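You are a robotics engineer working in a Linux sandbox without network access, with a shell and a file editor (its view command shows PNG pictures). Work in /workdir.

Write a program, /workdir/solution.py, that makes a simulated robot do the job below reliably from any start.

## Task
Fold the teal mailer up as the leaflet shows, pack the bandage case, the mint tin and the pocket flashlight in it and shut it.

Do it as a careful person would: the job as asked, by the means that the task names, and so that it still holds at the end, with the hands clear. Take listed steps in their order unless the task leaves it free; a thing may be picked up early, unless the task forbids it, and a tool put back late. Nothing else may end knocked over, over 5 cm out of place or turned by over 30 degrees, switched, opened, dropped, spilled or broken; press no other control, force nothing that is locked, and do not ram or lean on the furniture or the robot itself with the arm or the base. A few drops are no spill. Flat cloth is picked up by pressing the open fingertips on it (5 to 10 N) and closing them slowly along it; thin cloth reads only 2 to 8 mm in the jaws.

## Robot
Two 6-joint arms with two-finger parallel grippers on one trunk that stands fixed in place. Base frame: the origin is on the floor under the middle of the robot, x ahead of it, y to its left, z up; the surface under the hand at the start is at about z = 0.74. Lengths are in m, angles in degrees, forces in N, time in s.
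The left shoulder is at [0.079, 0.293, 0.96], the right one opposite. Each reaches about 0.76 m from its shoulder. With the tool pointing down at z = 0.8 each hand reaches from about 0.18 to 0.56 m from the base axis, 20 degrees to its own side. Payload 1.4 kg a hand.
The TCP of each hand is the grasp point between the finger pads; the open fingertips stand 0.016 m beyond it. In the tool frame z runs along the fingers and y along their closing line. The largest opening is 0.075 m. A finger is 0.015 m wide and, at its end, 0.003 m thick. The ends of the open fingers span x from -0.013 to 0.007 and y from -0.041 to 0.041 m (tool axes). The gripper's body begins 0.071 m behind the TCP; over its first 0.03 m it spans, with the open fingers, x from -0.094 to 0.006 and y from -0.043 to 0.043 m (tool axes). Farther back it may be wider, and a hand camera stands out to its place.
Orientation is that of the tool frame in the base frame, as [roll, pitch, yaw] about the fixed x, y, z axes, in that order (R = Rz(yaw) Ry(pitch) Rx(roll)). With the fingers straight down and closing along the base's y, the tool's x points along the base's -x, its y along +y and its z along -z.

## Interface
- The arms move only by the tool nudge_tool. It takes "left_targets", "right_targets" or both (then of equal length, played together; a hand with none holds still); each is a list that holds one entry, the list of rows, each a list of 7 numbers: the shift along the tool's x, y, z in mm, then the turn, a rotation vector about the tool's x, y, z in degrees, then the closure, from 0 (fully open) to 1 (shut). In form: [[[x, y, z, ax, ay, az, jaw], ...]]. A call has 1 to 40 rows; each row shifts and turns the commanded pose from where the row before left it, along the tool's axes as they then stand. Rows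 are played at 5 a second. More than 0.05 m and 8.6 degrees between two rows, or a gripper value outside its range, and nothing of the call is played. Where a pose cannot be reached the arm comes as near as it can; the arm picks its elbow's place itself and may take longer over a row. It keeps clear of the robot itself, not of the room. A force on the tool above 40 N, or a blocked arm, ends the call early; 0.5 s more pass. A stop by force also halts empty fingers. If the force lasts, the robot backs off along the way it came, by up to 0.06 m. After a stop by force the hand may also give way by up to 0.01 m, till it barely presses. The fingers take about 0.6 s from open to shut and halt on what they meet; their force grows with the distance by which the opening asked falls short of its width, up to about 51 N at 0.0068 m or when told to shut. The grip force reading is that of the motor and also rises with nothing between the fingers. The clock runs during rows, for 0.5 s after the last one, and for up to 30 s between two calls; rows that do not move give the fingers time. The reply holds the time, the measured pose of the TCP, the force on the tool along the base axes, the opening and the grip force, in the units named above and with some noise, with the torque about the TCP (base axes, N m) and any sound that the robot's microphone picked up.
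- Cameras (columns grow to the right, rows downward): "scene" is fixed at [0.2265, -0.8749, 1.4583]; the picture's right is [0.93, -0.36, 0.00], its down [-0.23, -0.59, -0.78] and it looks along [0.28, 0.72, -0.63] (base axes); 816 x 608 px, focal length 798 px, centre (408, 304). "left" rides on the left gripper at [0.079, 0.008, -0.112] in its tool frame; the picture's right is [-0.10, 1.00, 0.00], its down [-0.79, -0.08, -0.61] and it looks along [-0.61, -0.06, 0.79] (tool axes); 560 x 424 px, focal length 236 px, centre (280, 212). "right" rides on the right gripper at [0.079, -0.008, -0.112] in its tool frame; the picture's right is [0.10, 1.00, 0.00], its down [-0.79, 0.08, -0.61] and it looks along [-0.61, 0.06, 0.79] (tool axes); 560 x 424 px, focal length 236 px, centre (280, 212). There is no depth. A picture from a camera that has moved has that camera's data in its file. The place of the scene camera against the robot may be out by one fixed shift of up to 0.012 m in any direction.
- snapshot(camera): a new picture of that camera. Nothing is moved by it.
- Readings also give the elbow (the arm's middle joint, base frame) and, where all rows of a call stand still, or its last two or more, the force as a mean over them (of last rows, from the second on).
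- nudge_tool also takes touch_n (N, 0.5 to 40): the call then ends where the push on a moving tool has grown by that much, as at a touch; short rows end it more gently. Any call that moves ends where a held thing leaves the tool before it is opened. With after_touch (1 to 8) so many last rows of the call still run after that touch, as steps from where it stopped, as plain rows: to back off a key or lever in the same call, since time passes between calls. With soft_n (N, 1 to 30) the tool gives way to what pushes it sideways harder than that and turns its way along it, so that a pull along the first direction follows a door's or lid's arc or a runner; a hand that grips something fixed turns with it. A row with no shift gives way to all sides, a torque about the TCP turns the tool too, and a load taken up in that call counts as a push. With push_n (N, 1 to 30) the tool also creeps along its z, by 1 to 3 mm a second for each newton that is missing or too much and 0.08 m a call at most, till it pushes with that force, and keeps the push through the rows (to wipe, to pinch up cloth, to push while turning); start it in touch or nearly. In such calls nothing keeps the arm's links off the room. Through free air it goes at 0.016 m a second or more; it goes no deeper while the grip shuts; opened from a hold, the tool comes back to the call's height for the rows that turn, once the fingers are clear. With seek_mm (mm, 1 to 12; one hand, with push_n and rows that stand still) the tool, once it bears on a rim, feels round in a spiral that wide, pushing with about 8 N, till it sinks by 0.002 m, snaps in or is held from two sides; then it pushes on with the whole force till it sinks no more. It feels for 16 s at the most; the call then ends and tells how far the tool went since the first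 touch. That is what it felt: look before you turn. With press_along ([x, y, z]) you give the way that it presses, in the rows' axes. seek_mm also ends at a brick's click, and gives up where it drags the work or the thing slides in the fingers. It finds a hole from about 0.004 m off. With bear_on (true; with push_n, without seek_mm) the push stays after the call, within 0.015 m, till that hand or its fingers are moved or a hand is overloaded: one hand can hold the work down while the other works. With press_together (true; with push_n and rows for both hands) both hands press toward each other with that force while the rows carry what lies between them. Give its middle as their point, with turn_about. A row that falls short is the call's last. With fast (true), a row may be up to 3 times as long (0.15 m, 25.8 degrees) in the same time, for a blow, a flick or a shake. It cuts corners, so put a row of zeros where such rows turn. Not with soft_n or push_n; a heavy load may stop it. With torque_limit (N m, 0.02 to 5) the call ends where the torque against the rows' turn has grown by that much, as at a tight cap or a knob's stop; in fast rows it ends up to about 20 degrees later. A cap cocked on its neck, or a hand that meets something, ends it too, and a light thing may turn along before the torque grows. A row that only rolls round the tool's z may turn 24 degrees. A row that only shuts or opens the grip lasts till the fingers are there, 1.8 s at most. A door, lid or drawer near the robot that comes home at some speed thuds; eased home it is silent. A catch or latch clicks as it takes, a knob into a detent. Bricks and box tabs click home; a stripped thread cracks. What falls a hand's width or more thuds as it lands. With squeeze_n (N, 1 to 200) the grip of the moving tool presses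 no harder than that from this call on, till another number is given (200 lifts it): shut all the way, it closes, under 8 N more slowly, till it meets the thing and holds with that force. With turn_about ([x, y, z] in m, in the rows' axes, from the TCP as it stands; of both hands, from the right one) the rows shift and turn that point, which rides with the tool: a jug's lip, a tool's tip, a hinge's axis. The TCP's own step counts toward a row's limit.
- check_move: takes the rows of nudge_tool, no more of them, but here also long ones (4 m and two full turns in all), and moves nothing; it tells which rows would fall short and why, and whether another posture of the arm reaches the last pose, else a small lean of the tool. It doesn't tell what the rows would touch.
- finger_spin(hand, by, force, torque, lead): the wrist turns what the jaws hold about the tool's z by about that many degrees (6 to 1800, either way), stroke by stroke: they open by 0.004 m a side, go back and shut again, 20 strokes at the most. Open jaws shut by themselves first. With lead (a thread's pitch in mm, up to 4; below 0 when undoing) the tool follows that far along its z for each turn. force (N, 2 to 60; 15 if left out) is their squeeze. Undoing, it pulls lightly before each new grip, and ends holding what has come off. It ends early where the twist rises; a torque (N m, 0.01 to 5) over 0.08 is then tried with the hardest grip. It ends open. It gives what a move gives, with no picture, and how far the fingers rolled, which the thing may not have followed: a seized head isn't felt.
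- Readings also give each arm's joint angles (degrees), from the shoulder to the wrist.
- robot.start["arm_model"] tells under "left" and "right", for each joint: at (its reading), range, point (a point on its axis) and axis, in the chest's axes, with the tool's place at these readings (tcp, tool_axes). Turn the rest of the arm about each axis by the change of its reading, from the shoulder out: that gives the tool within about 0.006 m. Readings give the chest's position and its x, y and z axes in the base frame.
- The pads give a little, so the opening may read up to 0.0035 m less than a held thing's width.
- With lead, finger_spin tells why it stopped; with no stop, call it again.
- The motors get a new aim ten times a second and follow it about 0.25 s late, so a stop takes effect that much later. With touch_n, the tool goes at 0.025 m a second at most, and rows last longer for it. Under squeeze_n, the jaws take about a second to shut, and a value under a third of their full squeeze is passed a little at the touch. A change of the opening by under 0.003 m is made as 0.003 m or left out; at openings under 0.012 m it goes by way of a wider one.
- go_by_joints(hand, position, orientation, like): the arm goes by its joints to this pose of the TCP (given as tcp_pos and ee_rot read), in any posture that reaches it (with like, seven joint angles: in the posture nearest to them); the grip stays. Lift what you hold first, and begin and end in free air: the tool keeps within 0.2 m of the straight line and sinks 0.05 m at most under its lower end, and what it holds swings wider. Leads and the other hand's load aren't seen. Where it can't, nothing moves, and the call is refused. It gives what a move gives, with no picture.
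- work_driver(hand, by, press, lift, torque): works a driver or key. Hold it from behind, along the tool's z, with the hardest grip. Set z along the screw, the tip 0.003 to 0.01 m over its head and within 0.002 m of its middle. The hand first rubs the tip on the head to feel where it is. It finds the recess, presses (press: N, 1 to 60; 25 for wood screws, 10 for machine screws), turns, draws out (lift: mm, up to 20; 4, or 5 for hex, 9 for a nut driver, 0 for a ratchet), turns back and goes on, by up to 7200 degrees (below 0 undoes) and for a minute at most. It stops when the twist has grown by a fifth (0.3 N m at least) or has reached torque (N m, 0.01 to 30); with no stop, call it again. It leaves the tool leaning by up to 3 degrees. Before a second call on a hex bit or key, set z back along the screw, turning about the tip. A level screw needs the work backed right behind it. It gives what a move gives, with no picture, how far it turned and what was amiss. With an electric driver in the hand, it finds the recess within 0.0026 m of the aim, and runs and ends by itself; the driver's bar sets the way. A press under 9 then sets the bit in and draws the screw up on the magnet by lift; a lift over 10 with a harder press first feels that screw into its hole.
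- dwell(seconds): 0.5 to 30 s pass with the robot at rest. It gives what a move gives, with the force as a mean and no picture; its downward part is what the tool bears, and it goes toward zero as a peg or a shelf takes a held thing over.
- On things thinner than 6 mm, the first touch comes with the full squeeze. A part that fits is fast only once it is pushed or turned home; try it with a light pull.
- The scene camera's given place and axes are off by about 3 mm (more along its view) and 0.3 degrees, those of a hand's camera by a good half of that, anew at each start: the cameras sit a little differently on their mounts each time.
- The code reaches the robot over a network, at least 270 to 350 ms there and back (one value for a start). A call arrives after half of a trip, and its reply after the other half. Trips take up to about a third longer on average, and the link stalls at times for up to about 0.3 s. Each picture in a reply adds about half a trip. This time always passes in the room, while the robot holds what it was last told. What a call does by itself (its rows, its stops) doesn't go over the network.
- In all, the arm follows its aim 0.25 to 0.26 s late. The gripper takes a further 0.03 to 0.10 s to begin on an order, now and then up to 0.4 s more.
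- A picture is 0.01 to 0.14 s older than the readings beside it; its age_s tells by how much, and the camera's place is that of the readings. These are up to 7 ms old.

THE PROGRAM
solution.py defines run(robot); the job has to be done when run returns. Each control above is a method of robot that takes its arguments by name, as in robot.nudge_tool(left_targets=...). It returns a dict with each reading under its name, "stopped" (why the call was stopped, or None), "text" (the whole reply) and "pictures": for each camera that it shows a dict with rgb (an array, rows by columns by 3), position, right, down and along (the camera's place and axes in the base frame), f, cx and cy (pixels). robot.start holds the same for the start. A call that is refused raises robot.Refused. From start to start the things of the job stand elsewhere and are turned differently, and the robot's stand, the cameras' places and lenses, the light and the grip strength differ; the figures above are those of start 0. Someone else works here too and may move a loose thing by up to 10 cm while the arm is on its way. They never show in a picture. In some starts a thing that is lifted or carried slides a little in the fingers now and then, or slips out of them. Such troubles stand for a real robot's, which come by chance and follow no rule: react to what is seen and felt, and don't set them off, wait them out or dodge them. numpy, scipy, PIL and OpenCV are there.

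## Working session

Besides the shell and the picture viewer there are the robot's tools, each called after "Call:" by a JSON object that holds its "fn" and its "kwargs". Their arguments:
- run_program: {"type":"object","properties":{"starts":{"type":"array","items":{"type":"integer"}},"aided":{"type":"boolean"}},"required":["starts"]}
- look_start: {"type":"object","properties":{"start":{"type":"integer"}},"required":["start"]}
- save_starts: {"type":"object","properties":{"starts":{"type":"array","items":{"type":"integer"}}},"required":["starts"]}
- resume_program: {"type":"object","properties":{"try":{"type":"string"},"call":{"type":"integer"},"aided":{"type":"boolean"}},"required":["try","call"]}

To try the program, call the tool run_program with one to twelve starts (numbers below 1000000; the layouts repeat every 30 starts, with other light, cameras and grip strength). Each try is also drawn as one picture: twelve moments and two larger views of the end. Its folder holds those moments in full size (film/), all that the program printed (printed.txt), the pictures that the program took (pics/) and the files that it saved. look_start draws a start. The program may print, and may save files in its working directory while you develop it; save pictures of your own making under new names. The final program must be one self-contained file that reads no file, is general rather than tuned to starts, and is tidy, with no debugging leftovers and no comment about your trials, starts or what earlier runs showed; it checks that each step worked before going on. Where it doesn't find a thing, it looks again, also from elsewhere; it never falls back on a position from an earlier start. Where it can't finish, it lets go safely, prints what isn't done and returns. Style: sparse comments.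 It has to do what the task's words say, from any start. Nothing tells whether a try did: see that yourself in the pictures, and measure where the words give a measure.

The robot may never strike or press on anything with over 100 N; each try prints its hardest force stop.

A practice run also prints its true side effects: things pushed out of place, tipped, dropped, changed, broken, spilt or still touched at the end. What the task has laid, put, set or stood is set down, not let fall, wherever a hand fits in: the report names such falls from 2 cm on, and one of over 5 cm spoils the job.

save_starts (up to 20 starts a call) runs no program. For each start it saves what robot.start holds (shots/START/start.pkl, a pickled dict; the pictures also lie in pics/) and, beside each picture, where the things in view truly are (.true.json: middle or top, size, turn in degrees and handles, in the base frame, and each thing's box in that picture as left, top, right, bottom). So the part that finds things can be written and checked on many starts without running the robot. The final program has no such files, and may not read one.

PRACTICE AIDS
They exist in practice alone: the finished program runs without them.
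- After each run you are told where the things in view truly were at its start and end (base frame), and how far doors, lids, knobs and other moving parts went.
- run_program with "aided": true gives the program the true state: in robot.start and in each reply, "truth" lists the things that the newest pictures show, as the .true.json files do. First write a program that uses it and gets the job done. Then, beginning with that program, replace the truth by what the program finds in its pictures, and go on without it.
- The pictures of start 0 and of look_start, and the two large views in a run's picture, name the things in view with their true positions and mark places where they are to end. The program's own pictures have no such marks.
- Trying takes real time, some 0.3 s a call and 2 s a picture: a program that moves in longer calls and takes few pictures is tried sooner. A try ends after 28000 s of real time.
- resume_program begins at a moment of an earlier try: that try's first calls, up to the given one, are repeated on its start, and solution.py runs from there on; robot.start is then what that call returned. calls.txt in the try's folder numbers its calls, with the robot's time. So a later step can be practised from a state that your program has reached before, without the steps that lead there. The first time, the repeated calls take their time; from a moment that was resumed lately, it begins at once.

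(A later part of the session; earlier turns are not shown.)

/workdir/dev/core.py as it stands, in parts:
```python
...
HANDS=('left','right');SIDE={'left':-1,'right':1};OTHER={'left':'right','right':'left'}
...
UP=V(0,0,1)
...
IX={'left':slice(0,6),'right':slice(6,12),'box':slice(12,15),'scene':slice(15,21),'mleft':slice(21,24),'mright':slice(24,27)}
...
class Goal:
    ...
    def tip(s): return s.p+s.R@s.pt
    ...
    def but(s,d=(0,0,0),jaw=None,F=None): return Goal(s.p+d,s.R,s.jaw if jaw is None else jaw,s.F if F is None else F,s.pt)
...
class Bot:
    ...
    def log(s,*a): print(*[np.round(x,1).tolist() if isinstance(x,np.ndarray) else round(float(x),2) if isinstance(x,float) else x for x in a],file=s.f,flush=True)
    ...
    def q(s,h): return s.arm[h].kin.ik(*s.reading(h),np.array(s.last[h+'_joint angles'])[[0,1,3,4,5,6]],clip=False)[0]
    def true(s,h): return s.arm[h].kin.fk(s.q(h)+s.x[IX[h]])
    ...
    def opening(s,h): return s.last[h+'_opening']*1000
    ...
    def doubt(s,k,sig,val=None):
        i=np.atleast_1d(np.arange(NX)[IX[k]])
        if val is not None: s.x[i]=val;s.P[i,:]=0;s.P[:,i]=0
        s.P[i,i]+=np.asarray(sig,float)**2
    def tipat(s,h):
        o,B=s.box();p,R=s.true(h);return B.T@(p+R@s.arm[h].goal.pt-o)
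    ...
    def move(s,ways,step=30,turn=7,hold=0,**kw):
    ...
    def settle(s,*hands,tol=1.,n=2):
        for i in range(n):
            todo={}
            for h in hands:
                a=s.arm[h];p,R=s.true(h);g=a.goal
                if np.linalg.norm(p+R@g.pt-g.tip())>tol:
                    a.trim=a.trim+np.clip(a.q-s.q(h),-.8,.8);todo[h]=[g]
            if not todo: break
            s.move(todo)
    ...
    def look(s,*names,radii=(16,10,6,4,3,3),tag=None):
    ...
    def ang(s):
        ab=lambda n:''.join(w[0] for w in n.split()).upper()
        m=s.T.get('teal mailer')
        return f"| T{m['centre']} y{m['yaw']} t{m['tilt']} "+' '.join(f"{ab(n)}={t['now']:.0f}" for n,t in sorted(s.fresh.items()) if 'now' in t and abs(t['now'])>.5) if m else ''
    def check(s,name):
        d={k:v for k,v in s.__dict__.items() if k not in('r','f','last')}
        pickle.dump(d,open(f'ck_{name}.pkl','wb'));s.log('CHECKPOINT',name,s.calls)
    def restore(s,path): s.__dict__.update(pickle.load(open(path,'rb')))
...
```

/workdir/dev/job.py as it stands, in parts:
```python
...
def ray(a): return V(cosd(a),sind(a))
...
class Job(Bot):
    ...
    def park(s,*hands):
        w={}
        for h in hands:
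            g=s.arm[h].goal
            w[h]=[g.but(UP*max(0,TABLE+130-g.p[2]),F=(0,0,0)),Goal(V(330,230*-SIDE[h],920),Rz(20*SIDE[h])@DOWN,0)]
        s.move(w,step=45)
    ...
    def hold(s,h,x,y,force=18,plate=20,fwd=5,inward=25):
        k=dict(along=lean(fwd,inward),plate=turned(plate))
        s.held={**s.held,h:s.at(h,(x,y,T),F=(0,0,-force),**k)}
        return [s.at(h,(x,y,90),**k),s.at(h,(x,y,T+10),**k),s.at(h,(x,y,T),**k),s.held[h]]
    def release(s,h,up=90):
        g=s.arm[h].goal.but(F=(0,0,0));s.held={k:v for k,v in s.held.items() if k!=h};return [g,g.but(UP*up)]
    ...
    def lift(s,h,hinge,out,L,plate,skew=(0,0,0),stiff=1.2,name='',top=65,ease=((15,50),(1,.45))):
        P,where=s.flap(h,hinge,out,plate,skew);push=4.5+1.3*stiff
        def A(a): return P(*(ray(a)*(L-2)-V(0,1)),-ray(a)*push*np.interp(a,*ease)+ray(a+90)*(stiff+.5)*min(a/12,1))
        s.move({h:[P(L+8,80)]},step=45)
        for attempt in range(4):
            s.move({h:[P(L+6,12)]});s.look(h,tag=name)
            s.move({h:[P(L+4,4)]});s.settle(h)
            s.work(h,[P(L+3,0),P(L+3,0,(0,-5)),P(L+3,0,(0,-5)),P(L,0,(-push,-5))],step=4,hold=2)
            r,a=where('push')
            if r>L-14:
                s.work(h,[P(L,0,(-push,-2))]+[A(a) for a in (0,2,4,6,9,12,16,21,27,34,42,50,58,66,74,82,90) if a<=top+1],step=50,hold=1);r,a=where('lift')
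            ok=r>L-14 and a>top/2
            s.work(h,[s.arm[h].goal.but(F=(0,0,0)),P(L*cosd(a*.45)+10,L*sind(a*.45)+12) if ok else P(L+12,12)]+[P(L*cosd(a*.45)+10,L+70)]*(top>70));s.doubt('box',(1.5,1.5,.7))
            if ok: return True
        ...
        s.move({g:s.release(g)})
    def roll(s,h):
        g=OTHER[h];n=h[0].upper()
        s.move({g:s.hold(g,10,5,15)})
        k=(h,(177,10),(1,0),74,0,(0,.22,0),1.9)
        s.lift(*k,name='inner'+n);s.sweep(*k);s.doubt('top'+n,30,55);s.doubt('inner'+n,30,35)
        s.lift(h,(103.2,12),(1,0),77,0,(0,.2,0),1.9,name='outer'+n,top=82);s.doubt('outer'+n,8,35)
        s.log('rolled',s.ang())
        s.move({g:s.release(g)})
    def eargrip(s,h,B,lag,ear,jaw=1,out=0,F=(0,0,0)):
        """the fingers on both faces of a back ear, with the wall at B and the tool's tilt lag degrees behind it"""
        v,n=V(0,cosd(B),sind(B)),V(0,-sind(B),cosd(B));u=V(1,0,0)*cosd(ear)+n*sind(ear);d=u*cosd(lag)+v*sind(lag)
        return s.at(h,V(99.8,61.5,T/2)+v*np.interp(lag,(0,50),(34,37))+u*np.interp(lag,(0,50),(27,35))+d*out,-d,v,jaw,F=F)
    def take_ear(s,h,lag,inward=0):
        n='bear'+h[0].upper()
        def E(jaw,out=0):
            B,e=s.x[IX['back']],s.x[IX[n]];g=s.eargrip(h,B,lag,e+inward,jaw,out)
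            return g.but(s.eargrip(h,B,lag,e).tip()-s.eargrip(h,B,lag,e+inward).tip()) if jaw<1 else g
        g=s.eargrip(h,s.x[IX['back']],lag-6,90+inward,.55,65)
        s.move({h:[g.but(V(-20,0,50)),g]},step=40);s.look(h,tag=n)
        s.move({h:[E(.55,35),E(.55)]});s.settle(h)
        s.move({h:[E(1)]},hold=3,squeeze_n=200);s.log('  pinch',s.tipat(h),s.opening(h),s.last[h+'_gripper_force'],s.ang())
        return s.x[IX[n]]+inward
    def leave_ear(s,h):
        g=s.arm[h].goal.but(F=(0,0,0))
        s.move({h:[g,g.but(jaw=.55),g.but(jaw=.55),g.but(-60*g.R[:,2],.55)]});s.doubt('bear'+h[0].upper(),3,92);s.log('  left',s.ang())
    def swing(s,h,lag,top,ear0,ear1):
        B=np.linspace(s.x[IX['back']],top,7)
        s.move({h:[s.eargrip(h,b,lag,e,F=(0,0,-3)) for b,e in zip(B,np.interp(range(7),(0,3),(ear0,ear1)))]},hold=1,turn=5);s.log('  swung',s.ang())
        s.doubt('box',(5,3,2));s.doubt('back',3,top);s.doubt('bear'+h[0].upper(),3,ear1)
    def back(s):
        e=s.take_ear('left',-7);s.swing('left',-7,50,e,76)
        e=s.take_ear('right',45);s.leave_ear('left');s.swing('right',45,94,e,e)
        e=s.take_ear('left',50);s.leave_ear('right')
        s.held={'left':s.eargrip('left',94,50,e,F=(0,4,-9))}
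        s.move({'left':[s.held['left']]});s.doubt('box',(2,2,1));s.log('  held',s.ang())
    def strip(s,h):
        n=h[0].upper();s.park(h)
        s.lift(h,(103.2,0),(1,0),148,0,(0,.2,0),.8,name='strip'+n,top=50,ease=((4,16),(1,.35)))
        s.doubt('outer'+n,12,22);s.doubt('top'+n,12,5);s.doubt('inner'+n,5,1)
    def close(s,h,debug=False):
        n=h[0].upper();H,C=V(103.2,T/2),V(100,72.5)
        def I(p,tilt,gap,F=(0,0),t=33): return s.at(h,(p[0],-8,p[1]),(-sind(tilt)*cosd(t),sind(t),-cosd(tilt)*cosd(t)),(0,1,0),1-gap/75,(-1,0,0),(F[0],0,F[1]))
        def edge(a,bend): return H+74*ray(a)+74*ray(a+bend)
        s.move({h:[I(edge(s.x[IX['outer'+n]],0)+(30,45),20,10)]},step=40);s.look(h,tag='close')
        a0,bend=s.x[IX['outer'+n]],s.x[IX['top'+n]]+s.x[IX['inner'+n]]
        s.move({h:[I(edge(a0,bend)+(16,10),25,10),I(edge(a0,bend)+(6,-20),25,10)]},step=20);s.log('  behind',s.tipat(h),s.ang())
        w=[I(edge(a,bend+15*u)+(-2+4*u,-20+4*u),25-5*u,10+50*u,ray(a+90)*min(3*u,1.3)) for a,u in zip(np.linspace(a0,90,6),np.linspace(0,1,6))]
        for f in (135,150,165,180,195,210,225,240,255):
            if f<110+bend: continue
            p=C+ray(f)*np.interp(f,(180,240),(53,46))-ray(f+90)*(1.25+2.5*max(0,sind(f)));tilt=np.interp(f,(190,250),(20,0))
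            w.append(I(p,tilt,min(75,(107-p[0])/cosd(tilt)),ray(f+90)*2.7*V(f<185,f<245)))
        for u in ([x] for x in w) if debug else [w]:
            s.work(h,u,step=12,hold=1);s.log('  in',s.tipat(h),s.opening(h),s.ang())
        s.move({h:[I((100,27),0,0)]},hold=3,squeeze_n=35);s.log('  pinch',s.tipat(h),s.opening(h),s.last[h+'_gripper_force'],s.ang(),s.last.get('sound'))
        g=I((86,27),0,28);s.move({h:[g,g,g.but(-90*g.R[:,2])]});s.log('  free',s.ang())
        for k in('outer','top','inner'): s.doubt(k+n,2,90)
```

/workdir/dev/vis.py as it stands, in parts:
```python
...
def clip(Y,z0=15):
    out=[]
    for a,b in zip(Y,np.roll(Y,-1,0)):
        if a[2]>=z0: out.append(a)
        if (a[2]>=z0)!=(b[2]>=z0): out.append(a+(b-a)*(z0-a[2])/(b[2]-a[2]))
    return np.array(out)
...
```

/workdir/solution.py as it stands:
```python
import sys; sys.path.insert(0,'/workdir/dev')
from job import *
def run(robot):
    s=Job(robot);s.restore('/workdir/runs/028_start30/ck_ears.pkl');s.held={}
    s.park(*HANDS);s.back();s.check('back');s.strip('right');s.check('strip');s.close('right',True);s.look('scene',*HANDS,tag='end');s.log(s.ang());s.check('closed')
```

View /workdir/tmp/a.png

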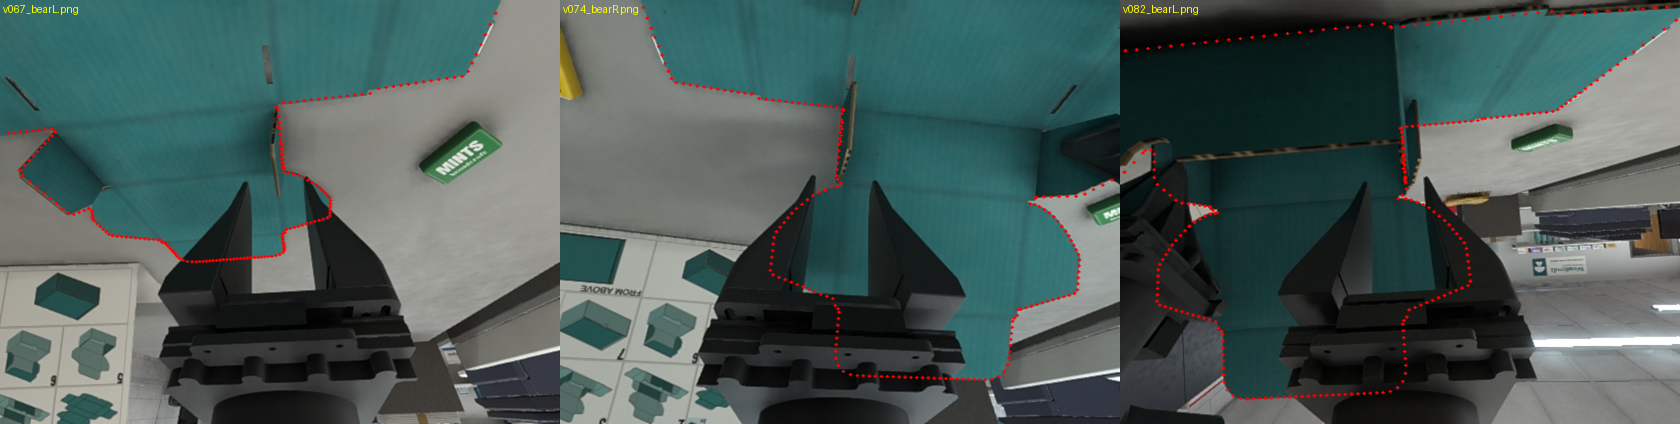

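```bash
cd /workdir
python3 - <<'E'
t=open('dev/job.py').read()
t=t.replace("s.doubt('bear'+h[0].upper(),3,92);s.log('  left'","s.doubt('bear'+h[0].upper(),2);s.log('  left'")
a=t.index('    def take_ear');b=t.index('    def leave_ear')
t=t[:a]+'''    def take_ear(s,h,lag):
        n='bear'+h[0].upper()
        def E(jaw,out=0): return s.eargrip(h,s.x[IX['back']],lag,s.x[IX[n]],jaw,out)
        g=s.eargrip(h,s.x[IX['back']],lag-6,s.x[IX[n]],.42,65)
        s.move({h:[g.but(V(-20,0,50)),g]},step=40);s.look(h,tag=n)
        s.move({h:[E(.42,35),E(.42)]});s.settle(h)
        s.move({h:[E(1)]},hold=3,squeeze_n=200);s.log('  pinch',s.tipat(h),s.opening(h),s.last[h+'_gripper_force'],s.ang())
        return s.x[IX[n]]
'''+t[b:]
t=t.replace("s.doubt('box',(5,3,2));s.doubt('back',3,top)","p,R=s.true(h);s.x[IX['box']][:2]+=(p+16*R[:,2]-s.arm[h].goal.tip())[:2];s.doubt('box',(3,3,2));s.doubt('back',3,top)")
t=t.replace("s.held={'left':s.eargrip('left',94,50,e,F=(0,4,-9))}","s.held={'left':s.eargrip('left',94,50,92,F=(0,4,-9))};s.doubt('bearL',3,92)")
open('dev/job.py','w').write(t)
E
sed -i "s/s.strip('right');s.check('strip');s.close('right',True);/s.strip('right');s.check('strip');/" solution.py
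```

```text
(no output)
```

Call:
{"fn": "resume_program", "kwargs": {"try": "028_start30", "call": 64, "aided": true}}

```text
start 30: the program ran to its end; ended at 217 s after 42 calls; force stops 0; side effects: welcome box left back ear is still touched; picture: runs/035_start30/film.png
truly, at the start (base frame, m): teal mailer middle [0.404, -0.029, 0.741], turned -96.0 degrees; bandage case middle [0.353, 0.296, 0.748], turned 60.0 degrees; teal mailer inside top [0.408, -0.029, 0.743], turned -96.0 degrees; mint tin middle [0.558, 0.266, 0.748], turned 144.0 degrees; pocket flashlight middle [0.424, -0.342, 0.748], turned -22.0 degrees; teal mailer left front ear middle [0.323, 0.108, 0.741], turned to -0.0 degrees (shut 90.0, open 0.0); teal mailer right front ear middle [0.295, -0.145, 0.741], turned to -0.0 degrees (shut 90.0, open 0.0); teal mailer front wall middle [0.308, -0.018, 0.741], turned to 0.0 degrees (shut 90.0, open 0.0); teal mailer right outer wall middle [0.389, -0.167, 0.741], turned to 0.0 degrees (shut 90.0, open 0.0); teal mailer left outer wall middle [0.42, 0.109, 0.741], turned to 0.0 degrees (shut 90.0, open 0.0); teal mailer left wall top middle [0.424, 0.148, 0.741], turned to 0.0 degrees (shut 90.0, open 0.0); teal mailer right wall top middle [0.385, -0.206, 0.741], turned to 0.0 degrees (shut 90.0, open 0.0); teal mailer left inner wall middle [0.428, 0.186, 0.741], turned to 0.0 degrees (shut 90.0, open 0.0); teal mailer right inner wall middle [0.38, -0.244, 0.741], turned to 0.0 degrees (shut 90.0, open 0.0); teal mailer right back ear middle [0.485, -0.166, 0.741], turned to 0.0 degrees (shut 90.0, open 0.0); teal mailer back wall middle [0.501, -0.04, 0.741], turned to -0.0 degrees (shut 90.0, open 0.0)
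truly, at the end (base frame, m): teal mailer middle [0.406, -0.007, 0.741], turned -89.0 degrees; bandage case middle [0.35, 0.298, 0.748], turned 55.0 degrees; teal mailer inside top [0.41, -0.007, 0.743], turned -89.0 degrees; mint tin middle [0.558, 0.266, 0.748], turned 144.0 degrees; pocket flashlight middle [0.424, -0.342, 0.748], turned -22.0 degrees; teal mailer left back ear middle [0.437, 0.094, 0.775], turned to 88.8 degrees (shut 90.0, open 0.0); teal mailer left front ear middle [0.357, 0.093, 0.783], turned to 87.8 degrees (shut 90.0, open 0.0); teal mailer left outer wall middle [0.403, 0.132, 0.742], turned to 0.0 degrees (shut 90.0, open 0.0); teal mailer left wall top middle [0.402, 0.171, 0.742], turned to 0.1 degrees (shut 90.0, open 0.0); teal mailer left lid wing middle [0.461, 0.113, 0.873], turned to 0.0 degrees (shut 90.0, open 0.0); teal mailer right inner wall middle [0.411, -0.223, 0.742], turned to 0.0 degrees (shut 90.0, open 0.0); teal mailer right wall top middle [0.411, -0.185, 0.742], turned to -0.0 degrees (shut 90.0, open 0.0); teal mailer back wall middle [0.467, -0.006, 0.777], turned to 92.2 degrees (shut 90.0, open 0.0); teal mailer right front ear middle [0.362, -0.108, 0.783], turned to 89.0 degrees (shut 90.0, open 0.0); teal mailer right outer wall middle [0.41, -0.146, 0.742], turned to 0.0 degrees (shut 90.0, open 0.0); teal mailer left inner wall middle [0.401, 0.209, 0.742], turned to 0.0 degrees (shut 90.0, open 0.0)
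truly, parts that move: teal mailer left front ear turns from 90 (shut) to 0 (open) degrees: -0 at the start, -0 to 87.9 on the way, 87.8 at the end; teal mailer right front ear turns from 90 (shut) to 0 (open) degrees: -0 at the start, -0 to 89.2 on the way, 89 at the end; teal mailer front wall turns from 90 (shut) to 0 (open) degrees: 0 at the start, 0 to 71.2 on the way, 70.1 at the end; teal mailer right outer wall turns from 90 (shut) to 0 (open) degrees: 0 at the start, 0 to 0.4 on the way, 0 at the end; teal mailer left outer wall turns from 90 (shut) to 0 (open) degrees: 0 at the start, -0.1 to 0 on the way, 0 at the end; teal mailer left wall top turns from 90 (shut) to 0 (open) degrees: 0 at the start, 0 to 0.1 on the way, 0.1 at the end; teal mailer right wall top turns from 90 (shut) to 0 (open) degrees: 0 at the start, 0 to 0 on the way, -0 at the end; teal mailer left inner wall turns from 90 (shut) to 0 (open) degrees: 0 at the start, 0 to 0 on the way, 0 at the end
```

```bash
cd /workdir; tmp/lg ''
```

```text
look bearL [(132, 177)] med 0.29 box [425.6, -6.8, -92.1] front=73 fearR=90 bearR=95 fearL=90 bearL=94
  pinch [-99.5, 90.1, 17.9] 2.2 51.3 | T[0.415, -0.003] y-92.0 FW=71 RFE=89
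  swung | T[0.398, 0.0] y-92.0 t1 BW=46 FW=70 LBE=77 RFE=89
look bearR [(95, 186)] med 0.42 box [410.8, -2.9, -92.2] front=73 back=46 fearR=90 bearR=95 fearL=90 bearL=76
  pinch [99.2, 60.0, 46.7] 2.2 50.9 | T[0.398, 0.001] y-92.0 BW=46 LBE=77 RBE=96 RFE=89
  left | T[0.398, 0.001] y-92.0 BW=46 LBE=77 RFE=89
  swung | T[0.398, 0.0] y-94.0 t1 BW=92 LBE=77 RBE=92 RFE=89
look bearL [(77, 230)] med 0.24 box [406.0, -4.0, -93.0] front=73 back=91 fearR=87 bearR=96 fearL=90 bearL=76
  pinch [-110.5, 29.1, 37.7] 2.2 51.0 | T[0.398, -0.001] y-94.0 BW=92 LBE=78 RBE=92 RFE=89
  left | T[0.398, -0.002, 0.743] y-95.0 t1 FW=70 LBE=78 RBE=92 RFE=89
  held | T[0.408, -0.004] y-89.0 BW=92 FW=70 LBE=86 RBE=92 RFE=89
CHECKPOINT back 86
look stripR [(10, 110)] med 0.49 box [406.4, -4.1, -92.8] front=73 back=91 fearR=87 bearR=96 fearL=90 bearL=92
   push r,a [125.6, -0.0] | T[0.406, -0.007] y-89.0 BW=92 LBE=88 RBE=92 RFE=89
look stripR [(7, 110)] med 1.2 box [406.1, -4.8, -93.1] front=73 back=91 fearR=87 bearR=96 fearL=90 bearL=92
   push r,a [145.8, -0.3] | T[0.406, -0.007] y-89.0 BW=92 LBE=89 RBE=92 RFE=89
   lift r,a [137.3, 53.2] | T[0.406, -0.007] y-89.0 BW=92 FW=70 LBE=89 RBE=92 RFE=89
CHECKPOINT strip 103
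look end [(241, 310), (54, 109), (87, 157)] med 0.37 box [413.8, -6.1, -89.0] front=73 back=92 fearR=84 bearR=94 outerR=2 topR=5 fearL=90 bearL=92
| T[0.406, -0.007] y-89.0 BW=92 LBE=89 RFE=89
CHECKPOINT closed 106
```

```bash
cd /workdir; python3 - <<'E'
t=open('dev/job.py').read()
t=t.replace("s.held={'left':s.eargrip('left',94,50,92,F=(0,4,-9))};s.doubt('bearL',3,92)","s.held={'left':s.arm['left'].goal.but(F=-9*UP)}")
t=t.replace("s.move({'left':[s.held['left']]});s.doubt('box',(2,2,1));","s.move({'left':[s.held['left']]});s.doubt('box',(5,5,3));")
t=t.replace("s.look(h,tag=","s.look('scene',h,tag=")
t=t.replace("s.doubt('box',(1.5,1.5,.7))","s.doubt('box',(3,3,1.5))")
t=t.replace("s.move({h:[E(.42,35),E(.42)]});s.settle(h)","s.move({h:[E(.42,35),E(.42)]});s.log('  err',s.true(h)[0]-s.arm[h].goal.p);s.settle(h);s.log('  err',s.true(h)[0]-s.arm[h].goal.p)")
t=t.replace("s.log('  pinch',s.tipat(h),s.opening(h),s.last[h+'_gripper_force'],s.ang())\n        return","s.log('  pinch',s.true(h)[0]-s.arm[h].goal.p,s.opening(h),s.last[h+'_gripper_force'],s.ang())\n        return")
open('dev/job.py','w').write(t)
E
```

```text
(no output)
```

Call:
{"fn": "resume_program", "kwargs": {"try": "028_start30", "call": 64, "aided": true}}

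```text
start 30: the program ran to its end; ended at 212 s after 41 calls; force stops 0; side effects: welcome box left back ear is still touched; picture: runs/036_start30/film.png
truly, at the start (base frame, m): teal mailer middle [0.404, -0.029, 0.741], turned -96.0 degrees; bandage case middle [0.353, 0.296, 0.748], turned 60.0 degrees; teal mailer inside top [0.408, -0.029, 0.743], turned -96.0 degrees; mint tin middle [0.558, 0.266, 0.748], turned 144.0 degrees; pocket flashlight middle [0.424, -0.342, 0.748], turned -22.0 degrees; teal mailer left front ear middle [0.323, 0.108, 0.741], turned to -0.0 degrees (shut 90.0, open 0.0); teal mailer right front ear middle [0.295, -0.145, 0.741], turned to -0.0 degrees (shut 90.0, open 0.0); teal mailer front wall middle [0.308, -0.018, 0.741], turned to 0.0 degrees (shut 90.0, open 0.0); teal mailer right outer wall middle [0.389, -0.167, 0.741], turned to 0.0 degrees (shut 90.0, open 0.0); teal mailer left outer wall middle [0.42, 0.109, 0.741], turned to 0.0 degrees (shut 90.0, open 0.0); teal mailer left wall top middle [0.424, 0.148, 0.741], turned to 0.0 degrees (shut 90.0, open 0.0); teal mailer right wall top middle [0.385, -0.206, 0.741], turned to 0.0 degrees (shut 90.0, open 0.0); teal mailer left inner wall middle [0.428, 0.186, 0.741], turned to 0.0 degrees (shut 90.0, open 0.0); teal mailer right inner wall middle [0.38, -0.244, 0.741], turned to 0.0 degrees (shut 90.0, open 0.0); teal mailer right back ear middle [0.485, -0.166, 0.741], turned to 0.0 degrees (shut 90.0, open 0.0); teal mailer back wall middle [0.501, -0.04, 0.741], turned to -0.0 degrees (shut 90.0, open 0.0)
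truly, at the end (base frame, m): teal mailer middle [0.398, 0.001, 0.742], turned -93.0 degrees; bandage case middle [0.35, 0.298, 0.748], turned 55.0 degrees; teal mailer inside top [0.402, 0.001, 0.743], turned -93.0 degrees; mint tin middle [0.558, 0.266, 0.748], turned 144.0 degrees; pocket flashlight middle [0.424, -0.342, 0.748], turned -22.0 degrees; teal mailer left back ear middle [0.436, 0.105, 0.775], turned to 77.1 degrees (shut 90.0, open 0.0); teal mailer left outer wall middle [0.405, 0.14, 0.741], turned to 0.2 degrees (shut 90.0, open 0.0); teal mailer left front ear middle [0.356, 0.105, 0.783], turned to 86.0 degrees (shut 90.0, open 0.0); teal mailer left wall top middle [0.407, 0.179, 0.742], turned to 0.1 degrees (shut 90.0, open 0.0); teal mailer right inner wall middle [0.386, -0.215, 0.743], turned to 0.2 degrees (shut 90.0, open 0.0); teal mailer left lid wing middle [0.461, 0.117, 0.873], turned to -1.5 degrees (shut 90.0, open 0.0); teal mailer right wall top middle [0.388, -0.177, 0.742], turned to -0.1 degrees (shut 90.0, open 0.0); teal mailer left inner wall middle [0.409, 0.217, 0.742], turned to 0.0 degrees (shut 90.0, open 0.0); teal mailer back wall middle [0.458, -0.002, 0.777], turned to 92.2 degrees (shut 90.0, open 0.0); teal mailer right lid wing middle [0.448, -0.12, 0.873], turned to 1.3 degrees (shut 90.0, open 0.0); teal mailer right outer wall middle [0.39, -0.138, 0.742], turned to 0.0 degrees (shut 90.0, open 0.0)
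truly, parts that move: teal mailer left front ear turns from 90 (shut) to 0 (open) degrees: -0 at the start, -0 to 87.9 on the way, 86 at the end; teal mailer right front ear turns from 90 (shut) to 0 (open) degrees: -0 at the start, -0 to 89.2 on the way, 89 at the end; teal mailer front wall turns from 90 (shut) to 0 (open) degrees: 0 at the start, 0 to 71.2 on the way, 70.2 at the end; teal mailer right outer wall turns from 90 (shut) to 0 (open) degrees: 0 at the start, 0 to 0.7 on the way, 0 at the end; teal mailer left outer wall turns from 90 (shut) to 0 (open) degrees: 0 at the start, -0.1 to 0.4 on the way, 0.2 at the end; teal mailer left wall top turns from 90 (shut) to 0 (open) degrees: 0 at the start, 0 to 0.1 on the way, 0.1 at the end; teal mailer right wall top turns from 90 (shut) to 0 (open) degrees: 0 at the start, -0.1 to 0 on the way, -0.1 at the end; teal mailer left inner wall turns from 90 (shut) to 0 (open) degrees: 0 at the start, 0 to 0 on the way, 0 at the end
```

```bash
cd /workdir; tmp/lg ''
```

```text
look bearL [(295, 391), (139, 184)] med 0.28 box [425.5, -6.8, -92.1] front=72 fearR=90 bearR=95 fearL=89 bearL=94
  err [-3.7, 1.9, -7.8]
  err [-3.6, 1.5, -7.0]
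  pinch [-2.7, 1.0, -5.3] 2.2 50.7 | T[0.416, -0.004] y-92.0 FW=71 RFE=89
  swung | T[0.4, 0.001] y-93.0 BW=47 FW=70 LBE=77 RFE=89
look bearR [(206, 337), (96, 185)] med 0.29 box [410.2, 0.2, -92.5] front=72 back=47 fearR=90 bearR=95 fearL=89 bearL=76
  err [-1.0, -0.4, -0.7]
  err [-0.9, -0.9, -1.6]
  pinch [-0.2, -1.7, -1.3] 2.2 50.7 | T[0.4, 0.001] y-93.0 BW=47 LBE=77 RBE=96 RFE=89
  left | T[0.4, 0.001] y-93.0 BW=47 LBE=77 RBE=96 RFE=89
  swung | T[0.4, 0.001, 0.743] y-93.0 t1 BW=92 LBE=77 ROW=1
look bearL [(203, 349), (72, 236)] med 0.28 box [411.6, -2.8, -93.1] front=72 back=93 fearR=90 bearR=95 fearL=89 bearL=76
  err [-1.4, 0.1, -0.9]
  err [2.3, -1.4, 0.6]
  pinch [2.9, 0.4, 0.3] 2.2 51.1 | T[0.4, 0.001, 0.743] y-93.0 t1 BW=92 LBE=77 LFE=86 LLW=-2 ROW=1
  left | T[0.4, 0.0, 0.743] y-93.0 t1 FW=70 LBE=76 LFE=86 LLW=-2 ROW=1
  held | T[0.398, 0.0] y-93.0 FW=70 LBE=75 LFE=86 LLW=-2 RFE=89
CHECKPOINT back 91
look stripR [(200, 306), (73, 115)] med 0.59 box [411.5, 0.4, -91.7] front=72 back=93 fearR=90 bearR=95 fearL=89 bearL=76
   push r,a [145.8, -0.7] | T[0.398, 0.001] y-93.0 BW=92 LBE=76 LFE=86 LLW=-2 RFE=89
   lift r,a [139.4, 52.0] | T[0.398, 0.001] y-93.0 BW=92 LBE=77 LFE=86 LLW=-2 RLW=1
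CHECKPOINT strip 102
look end [(211, 313), (63, 142), (87, 137)] med 0.61 box [409.0, 1.2, -92.7] front=72 back=92 fearR=90 bearR=96 outerR=4 topR=4 fearL=89 bearL=76
| T[0.398, 0.001] y-93.0 BW=92 LBE=77 LFE=86 LLW=-2 RLW=1
CHECKPOINT closed 105
```

```bash
cd /workdir; python3 - <<'E'
t=open('dev/job.py').read()
a=t.index('    def strip');b=t.index('    def close')
t=t[:a]+'''    def strip(s,h):
        n=h[0].upper()
        s.lift(h,(177,0),(1,0),74,0,(0,.2,0),1.9,name='strip'+n,top=82)
        s.doubt('outer'+n,2,0);s.doubt('top'+n,12,25);s.doubt('inner'+n,8,15)
'''+t[b:]
t=t.replace("def edge(a,bend): return H+74*ray(a)+74*ray(a+bend)","def edge(a,bend): return H+74*ray(a)+74*ray(a+bend)")
t=t.replace("I(edge(s.x[IX['outer'+n]],0)+(30,45),20,10)","I(edge(0,30)+(25,60),20,10)")
t=t.replace("edge(a,bend+15*u)+(-2+4*u,-20+4*u)","edge(a,bend+15*min(1,3*u))+(-3+3*u,-18+4*u)")
t=t.replace("np.linspace(a0,90,6),np.linspace(0,1,6)","np.linspace(a0,90,9),np.linspace(0,1,9)")
t=t.replace("s.log('  err',s.true(h)[0]-s.arm[h].goal.p);s.settle(h);s.log('  err',s.true(h)[0]-s.arm[h].goal.p)","s.settle(h)")
open('dev/job.py','w').write(t)
t=open('dev/core.py').read()
t=t.replace("""                    a.trim=a.trim+np.clip(a.q-s.q(h),-.8,.8);todo[h]=[g]
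""","""                    e=a.q-s.q(h);s.log('  settle',p+R@g.pt-g.tip(),e*10,a.fr)
                    a.trim=a.trim+np.clip(e,-1,1)*.8;a.fr=np.clip(a.fr+e/.4,-1,1);todo[h]=[g]
""")
open('dev/core.py','w').write(t)
E
cat > solution.py <<'E'
import sys; sys.path.insert(0,'/workdir/dev')
from job import *
def run(robot):
    s=Job(robot);s.restore('/workdir/runs/036_start30/ck_back.pkl')
    s.park('right');s.strip('right');s.check('strip');s.close('right',True);s.look('scene',*HANDS,tag='end');s.log(s.ang());s.check('closed')
E
```

```text
(no output)
```

Call:
{"fn": "resume_program", "kwargs": {"try": "036_start30", "call": 91, "aided": true}}

```text
start 30: the program ran to its end; ended at 248 s after 37 calls; force stops 0; side effects: welcome box left back ear is still touched; welcome box left front ear is still touched; picture: runs/037_start30/film.png
truly, at the start (base frame, m): teal mailer middle [0.404, -0.029, 0.741], turned -96.0 degrees; bandage case middle [0.353, 0.296, 0.748], turned 60.0 degrees; teal mailer inside top [0.408, -0.029, 0.743], turned -96.0 degrees; mint tin middle [0.558, 0.266, 0.748], turned 144.0 degrees; pocket flashlight middle [0.424, -0.342, 0.748], turned -22.0 degrees; teal mailer left front ear middle [0.323, 0.108, 0.741], turned to -0.0 degrees (shut 90.0, open 0.0); teal mailer right front ear middle [0.295, -0.145, 0.741], turned to -0.0 degrees (shut 90.0, open 0.0); teal mailer front wall middle [0.308, -0.018, 0.741], turned to 0.0 degrees (shut 90.0, open 0.0); teal mailer right outer wall middle [0.389, -0.167, 0.741], turned to 0.0 degrees (shut 90.0, open 0.0); teal mailer left outer wall middle [0.42, 0.109, 0.741], turned to 0.0 degrees (shut 90.0, open 0.0); teal mailer left wall top middle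 [0.424, 0.148, 0.741], turned to 0.0 degrees (shut 90.0, open 0.0); teal mailer right wall top middle [0.385, -0.206, 0.741], turned to 0.0 degrees (shut 90.0, open 0.0); teal mailer left inner wall middle [0.428, 0.186, 0.741], turned to 0.0 degrees (shut 90.0, open 0.0); teal mailer right inner wall middle [0.38, -0.244, 0.741], turned to 0.0 degrees (shut 90.0, open 0.0); teal mailer right back ear middle [0.485, -0.166, 0.741], turned to 0.0 degrees (shut 90.0, open 0.0); teal mailer back wall middle [0.501, -0.04, 0.741], turned to -0.0 degrees (shut 90.0, open 0.0)
truly, at the end (base frame, m): teal mailer middle [0.38, 0.011, 0.741], turned -101.0 degrees; bandage case middle [0.33, 0.325, 0.748], turned 42.0 degrees; teal mailer inside top [0.384, 0.01, 0.743], turned -101.0 degrees; mint tin middle [0.558, 0.266, 0.748], turned 144.0 degrees; pocket flashlight middle [0.424, -0.342, 0.748], turned -22.0 degrees; teal mailer left back ear middle [0.444, 0.102, 0.782], turned to 85.4 degrees (shut 90.0, open 0.0); teal mailer left outer wall middle [0.408, 0.147, 0.742], turned to 0.1 degrees (shut 90.0, open 0.0); teal mailer left front ear middle [0.349, 0.13, 0.784], turned to 68.6 degrees (shut 90.0, open 0.0); teal mailer right front ear middle [0.308, -0.077, 0.785], turned to 88.3 degrees (shut 90.0, open 0.0); teal mailer left wall top middle [0.416, 0.185, 0.742], turned to 0.1 degrees (shut 90.0, open 0.0); teal mailer right back ear middle [0.403, -0.1, 0.782], turned to 80.2 degrees (shut 90.0, open 0.0); teal mailer left inner wall middle [0.423, 0.223, 0.742], turned to 0.0 degrees (shut 90.0, open 0.0); teal mailer right outer wall middle [0.353, -0.125, 0.742], turned to 0.3 degrees (shut 90.0, open 0.0); teal mailer right wall top middle [0.345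, -0.163, 0.742], turned to 0.8 degrees (shut 90.0, open 0.0); teal mailer back wall middle [0.45, -0.003, 0.776], turned to 74.2 degrees (shut 90.0, open 0.0); teal mailer right lid wing middle [0.454, -0.125, 0.867], turned to -1.5 degrees (shut 90.0, open 0.0)
truly, parts that move: teal mailer left front ear turns from 90 (shut) to 0 (open) degrees: -0 at the start, -0 to 87.9 on the way, 68.6 at the end; teal mailer right front ear turns from 90 (shut) to 0 (open) degrees: -0 at the start, -0 to 89.2 on the way, 88.3 at the end; teal mailer front wall turns from 90 (shut) to 0 (open) degrees: 0 at the start, 0 to 71.2 on the way, 62.5 at the end; teal mailer right outer wall turns from 90 (shut) to 0 (open) degrees: 0 at the start, 0 to 0.7 on the way, 0.3 at the end; teal mailer left outer wall turns from 90 (shut) to 0 (open) degrees: 0 at the start, -0.1 to 0.2 on the way, 0.1 at the end; teal mailer left wall top turns from 90 (shut) to 0 (open) degrees: 0 at the start, 0 to 0.1 on the way, 0.1 at the end; teal mailer right wall top turns from 90 (shut) to 0 (open) degrees: 0 at the start, 0 to 0.8 on the way, 0.8 at the end; teal mailer left inner wall turns from 90 (shut) to 0 (open) degrees: 0 at the start, 0 to 0 on the way, 0 at the end
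```

```bash
cd /workdir; tmp/lg 's/L[BF]E=[0-9]* //g;s/LLW=-2 //'
```

```text
look stripR [(202, 307), (75, 115)] med 0.58 box [411.4, 0.4, -91.7] front=72 back=93 fearR=90 bearR=95 fearL=89 bearL=76
  settle [-3.5, -0.2, -2.9] [-0.1, -1.6, -6.3, 4.3, 0.5, -0.3] [1.0, 1.0, -0.1, -1.0, -1.0, -1.0]
  settle [4.5, 1.5, 1.6] [-1.5, -1.9, 8.1, -2.1, 0.5, 1.6] [1.0, 0.6, -1.0, 0.1, -0.9, -1.0]
   push r,a [72.1, -1.7] | T[0.398, 0.0] y-93.0 BW=92 RFE=89
   lift r,a [65.8, 81.9] | T[0.38, 0.015] y-102.0 RBE=93 RLW=-3 RWT=1
CHECKPOINT strip 102
look close [(39, 311), (19, 107)] med 1.12 box [413.6, -1.2, -92.2] front=72 back=93 fearR=90 bearR=95 topR=25 innerR=15 fearL=89 bearL=76
  behind [241.2, -9.4, 25.8] | T[0.38, 0.015] y-102.0 BW=74 FW=63 LLW=-1 RWT=1
  in [231.5, -9.2, 28.0] 10.5 | T[0.38, 0.015] y-102.0 BW=74 FW=63 LLW=-1 RWT=1
  in [212.8, -7.2, 60.1] 17.3 | T[0.38, 0.015] y-102.0 BW=74 FW=63 LLW=-1 RWT=1
  in [188.5, -5.7, 86.2] 22.4 | T[0.38, 0.015] y-102.0 BW=74 RBE=93 RLW=-2 RWT=1
  in [160.6, -4.8, 105.3] 28.4 | T[0.38, 0.015] y-102.0 BW=74 RBE=93 RLW=-2 RWT=1
  in [134.7, -4.2, 116.0] 35.4 | T[0.38, 0.015] y-102.0 BW=74 RBE=93 RLW=-2 RWT=1
  in [108.8, -4.7, 121.6] 40.8 | T[0.38, 0.015] y-102.0 BW=74 RBE=93 RLW=-2 RWT=1
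  in [83.6, -5.7, 120.6] 47.8 | T[0.38, 0.015] y-102.0 BW=74 FW=62 RBE=93 RLW=-2
  in [59.2, -7.6, 115.0] 54.0 | T[0.38, 0.015] y-102.0 BW=74 FW=62 RBE=93 RLW=-2
  in [35.6, -8.3, 104.9] 59.9 | T[0.38, 0.015] y-102.0 BW=74 L=-2 RBE=93 RLW=-2
  in [54.9, -16.7, 92.4] 55.1 | T[0.38, 0.015] y-102.0 BW=74 RBE=93 RLW=-2 RWT=1
  in [55.2, -22.1, 72.4] 61.0 | T[0.38, 0.015] y-102.0 BW=74 RBE=93 RLW=-2 RWT=1
  in [56.2, -24.2, 55.7] 64.0 | T[0.38, 0.015] y-102.0 RBE=93 RLW=-2 RWT=1
  in [62.1, -24.4, 40.7] 59.9 | T[0.38, 0.015] y-102.0 BW=74 RBE=93 RWT=1
  in [63.8, -19.7, 35.7] 52.1 | T[0.38, 0.015] y-102.0 RBE=93 RLW=-2 RWT=1
  in [71.5, -17.6, 29.8] 42.1 | T[0.38, 0.015] y-102.0 RBE=93 RLW=-2 RWT=1
  in [78.6, -14.6, 26.2] 31.1 | T[0.38, 0.015] y-102.0 RBE=88 RLW=-2 RWT=1
  in [86.1, -9.4, 26.7] 20.0 | T[0.38, 0.015] y-102.0 RBE=81 RLW=-2 RWT=1
  pinch [94.9, -6.6, 25.9] 2.4 51.0 | T[0.38, 0.011] y-101.0 RBE=80 RLW=-2 RWT=1 None
  free | T[0.38, 0.011] y-101.0 BW=74 RBE=80 RLW=-2 RWT=1
look end [(44, 312), (26, 174), (9, 214)] med 1.1 box [413.5, -1.2, -92.2] front=72 back=93 fearR=90 bearR=95 outerR=90 topR=90 innerR=90 fearL=89 bearL=76
| T[0.38, 0.011] y-101.0 BW=74 RBE=80 RLW=-2 RWT=1
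CHECKPOINT closed 128
```

```bash
cd /workdir; python3 - <<'E'
t=open('dev/job.py').read()
a=t.index('    def roll');b=t.index('    def eargrip')
t=t[:a]+t[b:]
a=t.index('    def strip');b=t.index('    def close')
t=t[:a]+'''    def strip(s,h):
        g=OTHER[h];n=h[0].upper()
        s.move({g:s.hold(g,10,5,15)})
        s.lift(h,(177,5),(1,0),74,0,(0,.2,0),1.9,name='strip'+n,top=82)
        s.doubt('top'+n,12,25);s.doubt('inner'+n,8,15)
        s.move({g:s.release(g)});s.park(*HANDS)
'''+t[b:]
open('dev/job.py','w').write(t)
t=open('dev/core.py').read()
t=t.replace("a.trim=a.trim+np.clip(e,-1,1)*.8;a.fr=np.clip(a.fr+e/.4,-1,1)","a.trim=a.trim+np.clip(e,-1,1)*.7;a.fr=np.clip(a.fr+e/1.2,-1,1)")
t=t.replace("s.log('  settle',p+R@g.pt-g.tip(),e*10,a.fr)","s.log('  settle',p+R@g.pt-g.tip())")
open('dev/core.py','w').write(t)
E
cat > solution.py <<'E'
import sys; sys.path.insert(0,'/workdir/dev')
from job import *
def run(robot):
    s=Job(robot);s.restore('/workdir/runs/028_start30/ck_ears.pkl');s.held={}
    s.park(*HANDS);s.strip('right');s.strip('left');s.check('strips');s.back();s.check('back');s.close('right',True);s.look('scene',*HANDS,tag='end');s.log(s.ang());s.check('closed')
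E
```

```text
(no output)
```

Call:
{"fn": "resume_program", "kwargs": {"try": "028_start30", "call": 64, "aided": true}}

```text
start 30: the program ran to its end; ended at 279 s after 79 calls; force stops 0; side effects: welcome box left back ear is still touched; welcome box right inner is still touched; picture: runs/038_start30/film.png
truly, at the start (base frame, m): teal mailer middle [0.404, -0.029, 0.741], turned -96.0 degrees; bandage case middle [0.353, 0.296, 0.748], turned 60.0 degrees; teal mailer inside top [0.408, -0.029, 0.743], turned -96.0 degrees; mint tin middle [0.558, 0.266, 0.748], turned 144.0 degrees; pocket flashlight middle [0.424, -0.342, 0.748], turned -22.0 degrees; teal mailer left front ear middle [0.323, 0.108, 0.741], turned to -0.0 degrees (shut 90.0, open 0.0); teal mailer right front ear middle [0.295, -0.145, 0.741], turned to -0.0 degrees (shut 90.0, open 0.0); teal mailer front wall middle [0.308, -0.018, 0.741], turned to 0.0 degrees (shut 90.0, open 0.0); teal mailer right outer wall middle [0.389, -0.167, 0.741], turned to 0.0 degrees (shut 90.0, open 0.0); teal mailer left outer wall middle [0.42, 0.109, 0.741], turned to 0.0 degrees (shut 90.0, open 0.0); teal mailer left wall top middle [0.424, 0.148, 0.741], turned to 0.0 degrees (shut 90.0, open 0.0); teal mailer right wall top middle [0.385, -0.206, 0.741], turned to 0.0 degrees (shut 90.0, open 0.0); teal mailer left inner wall middle [0.428, 0.186, 0.741], turned to 0.0 degrees (shut 90.0, open 0.0); teal mailer right inner wall middle [0.38, -0.244, 0.741], turned to 0.0 degrees (shut 90.0, open 0.0); teal mailer right back ear middle [0.485, -0.166, 0.741], turned to 0.0 degrees (shut 90.0, open 0.0); teal mailer back wall middle [0.501, -0.04, 0.741], turned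 to -0.0 degrees (shut 90.0, open 0.0)
truly, at the end (base frame, m): teal mailer middle [0.414, -0.005, 0.742], turned -93.0 degrees; bandage case middle [0.353, 0.296, 0.748], turned 60.0 degrees; teal mailer inside top [0.418, -0.005, 0.743], turned -93.0 degrees; mint tin middle [0.558, 0.266, 0.748], turned 144.0 degrees; pocket flashlight middle [0.424, -0.342, 0.748], turned -22.0 degrees; teal mailer left back ear middle [0.453, 0.1, 0.775], turned to 76.1 degrees (shut 90.0, open 0.0); teal mailer left outer wall middle [0.422, 0.134, 0.742], turned to 0.0 degrees (shut 90.0, open 0.0); teal mailer left front ear middle [0.373, 0.099, 0.783], turned to 87.8 degrees (shut 90.0, open 0.0); teal mailer right front ear middle [0.362, -0.102, 0.783], turned to 89.8 degrees (shut 90.0, open 0.0); teal mailer right inner wall middle [0.406, -0.143, 0.824], turned to 60.4 degrees (shut 90.0, open 0.0); teal mailer left wall top middle [0.424, 0.173, 0.742], turned to 0.0 degrees (shut 90.0, open 0.0); teal mailer left lid wing middle [0.478, 0.11, 0.873], turned to -1.4 degrees (shut 90.0, open 0.0); teal mailer right wall top middle [0.405, -0.162, 0.792], turned to 23.1 degrees (shut 90.0, open 0.0); teal mailer right outer wall middle [0.407, -0.135, 0.765], turned to 41.8 degrees (shut 90.0, open 0.0); teal mailer left inner wall middle [0.426, 0.211, 0.742], turned to -0.0 degrees (shut 90.0, open 0.0); teal mailer back wall middle [0.474, -0.008, 0.777], turned to 92.1 degrees (shut 90.0, open 0.0)
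truly, parts that move: teal mailer left front ear turns from 90 (shut) to 0 (open) degrees: -0 at the start, -0 to 87.9 on the way, 87.8 at the end; teal mailer right front ear turns from 90 (shut) to 0 (open) degrees: -0 at the start, -0 to 156.7 on the way, 89.8 at the end; teal mailer front wall turns from 90 (shut) to 0 (open) degrees: 0 at the start, 0 to 84.7 on the way, 84.7 at the end; teal mailer right outer wall turns from 90 (shut) to 0 (open) degrees: 0 at the start, -0.1 to 69.4 on the way, 41.8 at the end; teal mailer left outer wall turns from 90 (shut) to 0 (open) degrees: 0 at the start, 0 to 0.3 on the way, 0 at the end; teal mailer left wall top turns from 90 (shut) to 0 (open) degrees: 0 at the start, 0 to 0.1 on the way, 0 at the end; teal mailer right wall top turns from 90 (shut) to 0 (open) degrees: 0 at the start, 0 to 35 on the way, 23.1 at the end; teal mailer left inner wall turns from 90 (shut) to 0 (open) degrees: 0 at the start, 0 to 0 on the way, -0 at the end
```

```bash
cd /workdir; tmp/lg 's/L[BF]E=[0-9]* //g;s/LLW=-2 //'
```

```text
look stripR [(296, 391), (123, 208)] med 0.26 box [424.2, -5.2, -92.1] front=73 fearR=90 bearR=91 fearL=89 bearL=88
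  settle [-1.1, 1.0, -2.1]
  settle [-0.8, 0.6, -1.8]
   push r,a [72.8, -0.9] | T[0.415, -0.006] y-92.0 FW=71 RFE=89
   lift r,a [73.9, 82.7] | T[0.415, -0.006] y-92.0 FW=71 RIW=54 RWT=32
look stripL [(218, 393), (123, 213)] med 0.26 box [424.0, -5.0, -92.1] front=73 fearR=90 bearR=91 topR=20 innerR=13 fearL=89 bearL=88
  settle [-2.3, -2.6, -1.7]
  settle [-1.9, -1.7, -1.8]
   push r,a [73.0, 1.3] | T[0.415, -0.006] y-92.0 FW=71 RWT=11
   lift r,a [66.1, 93.7] | T[0.415, -0.006] y-92.0 FW=71 RWT=11
CHECKPOINT strips 91
look bearL [(293, 396), (147, 179)] med 0.32 box [424.6, -5.6, -92.1] front=73 fearR=90 bearR=95 topR=20 innerR=13 fearL=89 bearL=88 topL=-2 innerL=3
  settle [-3.7, -0.9, -1.1]
  settle [-1.5, 0.6, -5.4]
  pinch [2.2, -0.3, 1.2] 2.2 50.9 | T[0.415, -0.007] y-92.0 FW=71 RIW=24
  swung | T[0.412, -0.007] y-91.0 BW=48 FW=71 RIW=24
look bearR [(222, 325), (102, 189)] med 0.36 box [421.3, -6.3, -91.3] front=72 back=48 fearR=90 bearR=95 topR=19 innerR=14 fearL=89 bearL=76 topL=-2 innerL=2
  settle [0.2, 0.6, 1.2]
  settle [-0.2, 0.6, 1.1]
  pinch [-1.6, -2.5, -2.7] 2.2 50.9 | T[0.412, -0.007] y-91.0 BW=48 RWT=11
  left | T[0.412, -0.007] y-91.0 BW=48 RWT=11
  swung | T[0.413, -0.008] y-93.0 t1 BW=92 RBE=92 RWT=11
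look bearL [(207, 354), (105, 252)] med 0.28 box [422.9, -8.2, -93.0] front=72 back=93 fearR=89 bearR=93 topR=19 innerR=14 fearL=89 bearL=75 topL=-2 innerL=2
  settle [-2.9, -0.7, -1.9]
  settle [-1.2, -0.2, -2.0]
  pinch [3.2, 0.4, 0.2] 2.2 51.6 | T[0.413, -0.009] y-93.0 BW=92 LLW=-1 RBE=92 RWT=11
  left | T[0.412, -0.009] y-94.0 FW=70 LLW=-1 RBE=92 RFE=89
  held | T[0.412, -0.009] y-93.0 FW=70 LLW=-1 RBE=92 RFE=89
CHECKPOINT back 117
look close [(207, 354), (80, 103)] med 0.42 box [421.0, -8.2, -93.4] front=72 back=93 fearR=89 bearR=94 topR=18 innerR=15 fearL=89 bearL=75 topL=-2 innerL=2
  behind [245.4, -9.9, 19.6] | T[0.412, -0.009] y-93.0 BW=92 FW=70 LLW=-1 L=-1 RIW=24 RWT=11
  in [239.1, -8.3, 22.4] 10.0 | T[0.412, -0.009] y-93.0 BW=92 FW=70 LLW=-1 L=-1 RIW=24 RWT=13
  in [220.8, -6.7, 55.8] 15.9 | T[0.412, -0.008] y-93.0 BW=92 FW=70 LLW=-1 RFE=77 RIW=32 ROW=7 RWT=18
  in [198.7, -6.9, 81.3] 23.2 | T[0.412, -0.008] y-93.0 BW=92 LLW=-1 RFE=77 RIW=39 ROW=14 RWT=22
  in [173.1, -6.9, 99.7] 28.6 | T[0.412, -0.008] y-93.0 BW=92 LLW=-1 RFE=77 RIW=42 ROW=25 RWT=25
  in [149.0, -6.3, 113.6] 34.6 | T[0.412, -0.008] y-93.0 BW=92 LLW=-1 RFE=77 RIW=43 ROW=37 RWT=26
  in [122.6, -5.4, 122.6] 41.3 | T[0.412, -0.008] y-94.0 LLW=-1 RBE=92 RFE=77 RIW=44 ROW=48 RWT=26
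  in [96.9, -4.3, 124.7] 47.5 | T[0.412, -0.008] y-94.0 LLW=-1 RBE=92 RFE=77 RIW=45 ROW=39 RWT=26
  in [71.3, -4.8, 122.5] 53.5 | T[0.412, -0.008] y-94.0 LLW=-1 RBE=92 RFE=77 RIW=52 ROW=45 RWT=31
  in [46.6, -4.9, 113.5] 60.2 | T[0.412, -0.008] y-94.0 LLW=-1 L=-1 RBE=92 RFE=77 RIW=67 ROW=49 RWT=35
  in [57.1, -5.2, 99.2] 55.1 | T[0.412, -0.008] y-94.0 LLW=-1 RBE=92 RFE=77 RIW=79 ROW=42 RWT=35
  in [50.9, -6.0, 99.5] 61.3 | T[0.412, -0.008] y-94.0 LLW=-1 RBE=92 RFE=76 RIW=81 ROW=40 RWT=35
  in [41.3, 4.4, 102.2] 63.7 | T[0.418, -0.007] y-91.0 LLW=-1 L=-1 RBE=92 RFE=90 RIW=81 ROW=46 RWT=35
  in [27.8, 11.0, 100.4] 59.1 | T[0.423, -0.008] y-88.0 LLW=-1 L=-1 RBE=92 RFE=134 RIW=80 ROW=64 RWT=35
  in [29.4, 11.9, 93.1] 51.6 | T[0.423, -0.008] y-88.0 LLW=-1 L=-1 RBE=92 RFE=143 RIW=80 ROW=66 RWT=35
  in [36.7, 12.6, 85.9] 41.3 | T[0.423, -0.008] y-88.0 FW=80 LLW=-1 RBE=92 RFE=145 RIW=80 ROW=67 RWT=35
  in [44.8, 14.0, 80.2] 31.1 | T[0.423, -0.008] y-88.0 FW=81 LLW=-1 RBE=92 RFE=148 RIW=80 ROW=68 RWT=35
  in [55.2, 20.0, 77.1] 20.0 | T[0.427, -0.01] y-86.0 FW=82 LLW=-1 RBE=92 RFE=151 RIW=80 ROW=68 RWT=35
  pinch [72.9, 21.4, 74.2] 0.0 14.5 | T[0.427, -0.01] y-86.0 FW=85 LLW=-1 RBE=92 RFE=157 RIW=80 ROW=69 RWT=34 None
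  free | T[0.414, -0.005] y-93.0 BW=92 LLW=-1 RFE=90 RIW=61 ROW=42 RWT=23
look end [(139, 341), (55, 151), (40, 202)] med 0.84 box [420.5, -8.1, -93.5] front=72 back=93 fearR=89 bearR=94 outerR=90 topR=90 innerR=90 fearL=90 bearL=75 topL=-3 innerL=3
| T[0.414, -0.005] y-93.0 BW=92 LLW=-1 RFE=90 RIW=60 ROW=42 RWT=23
CHECKPOINT closed 143
```

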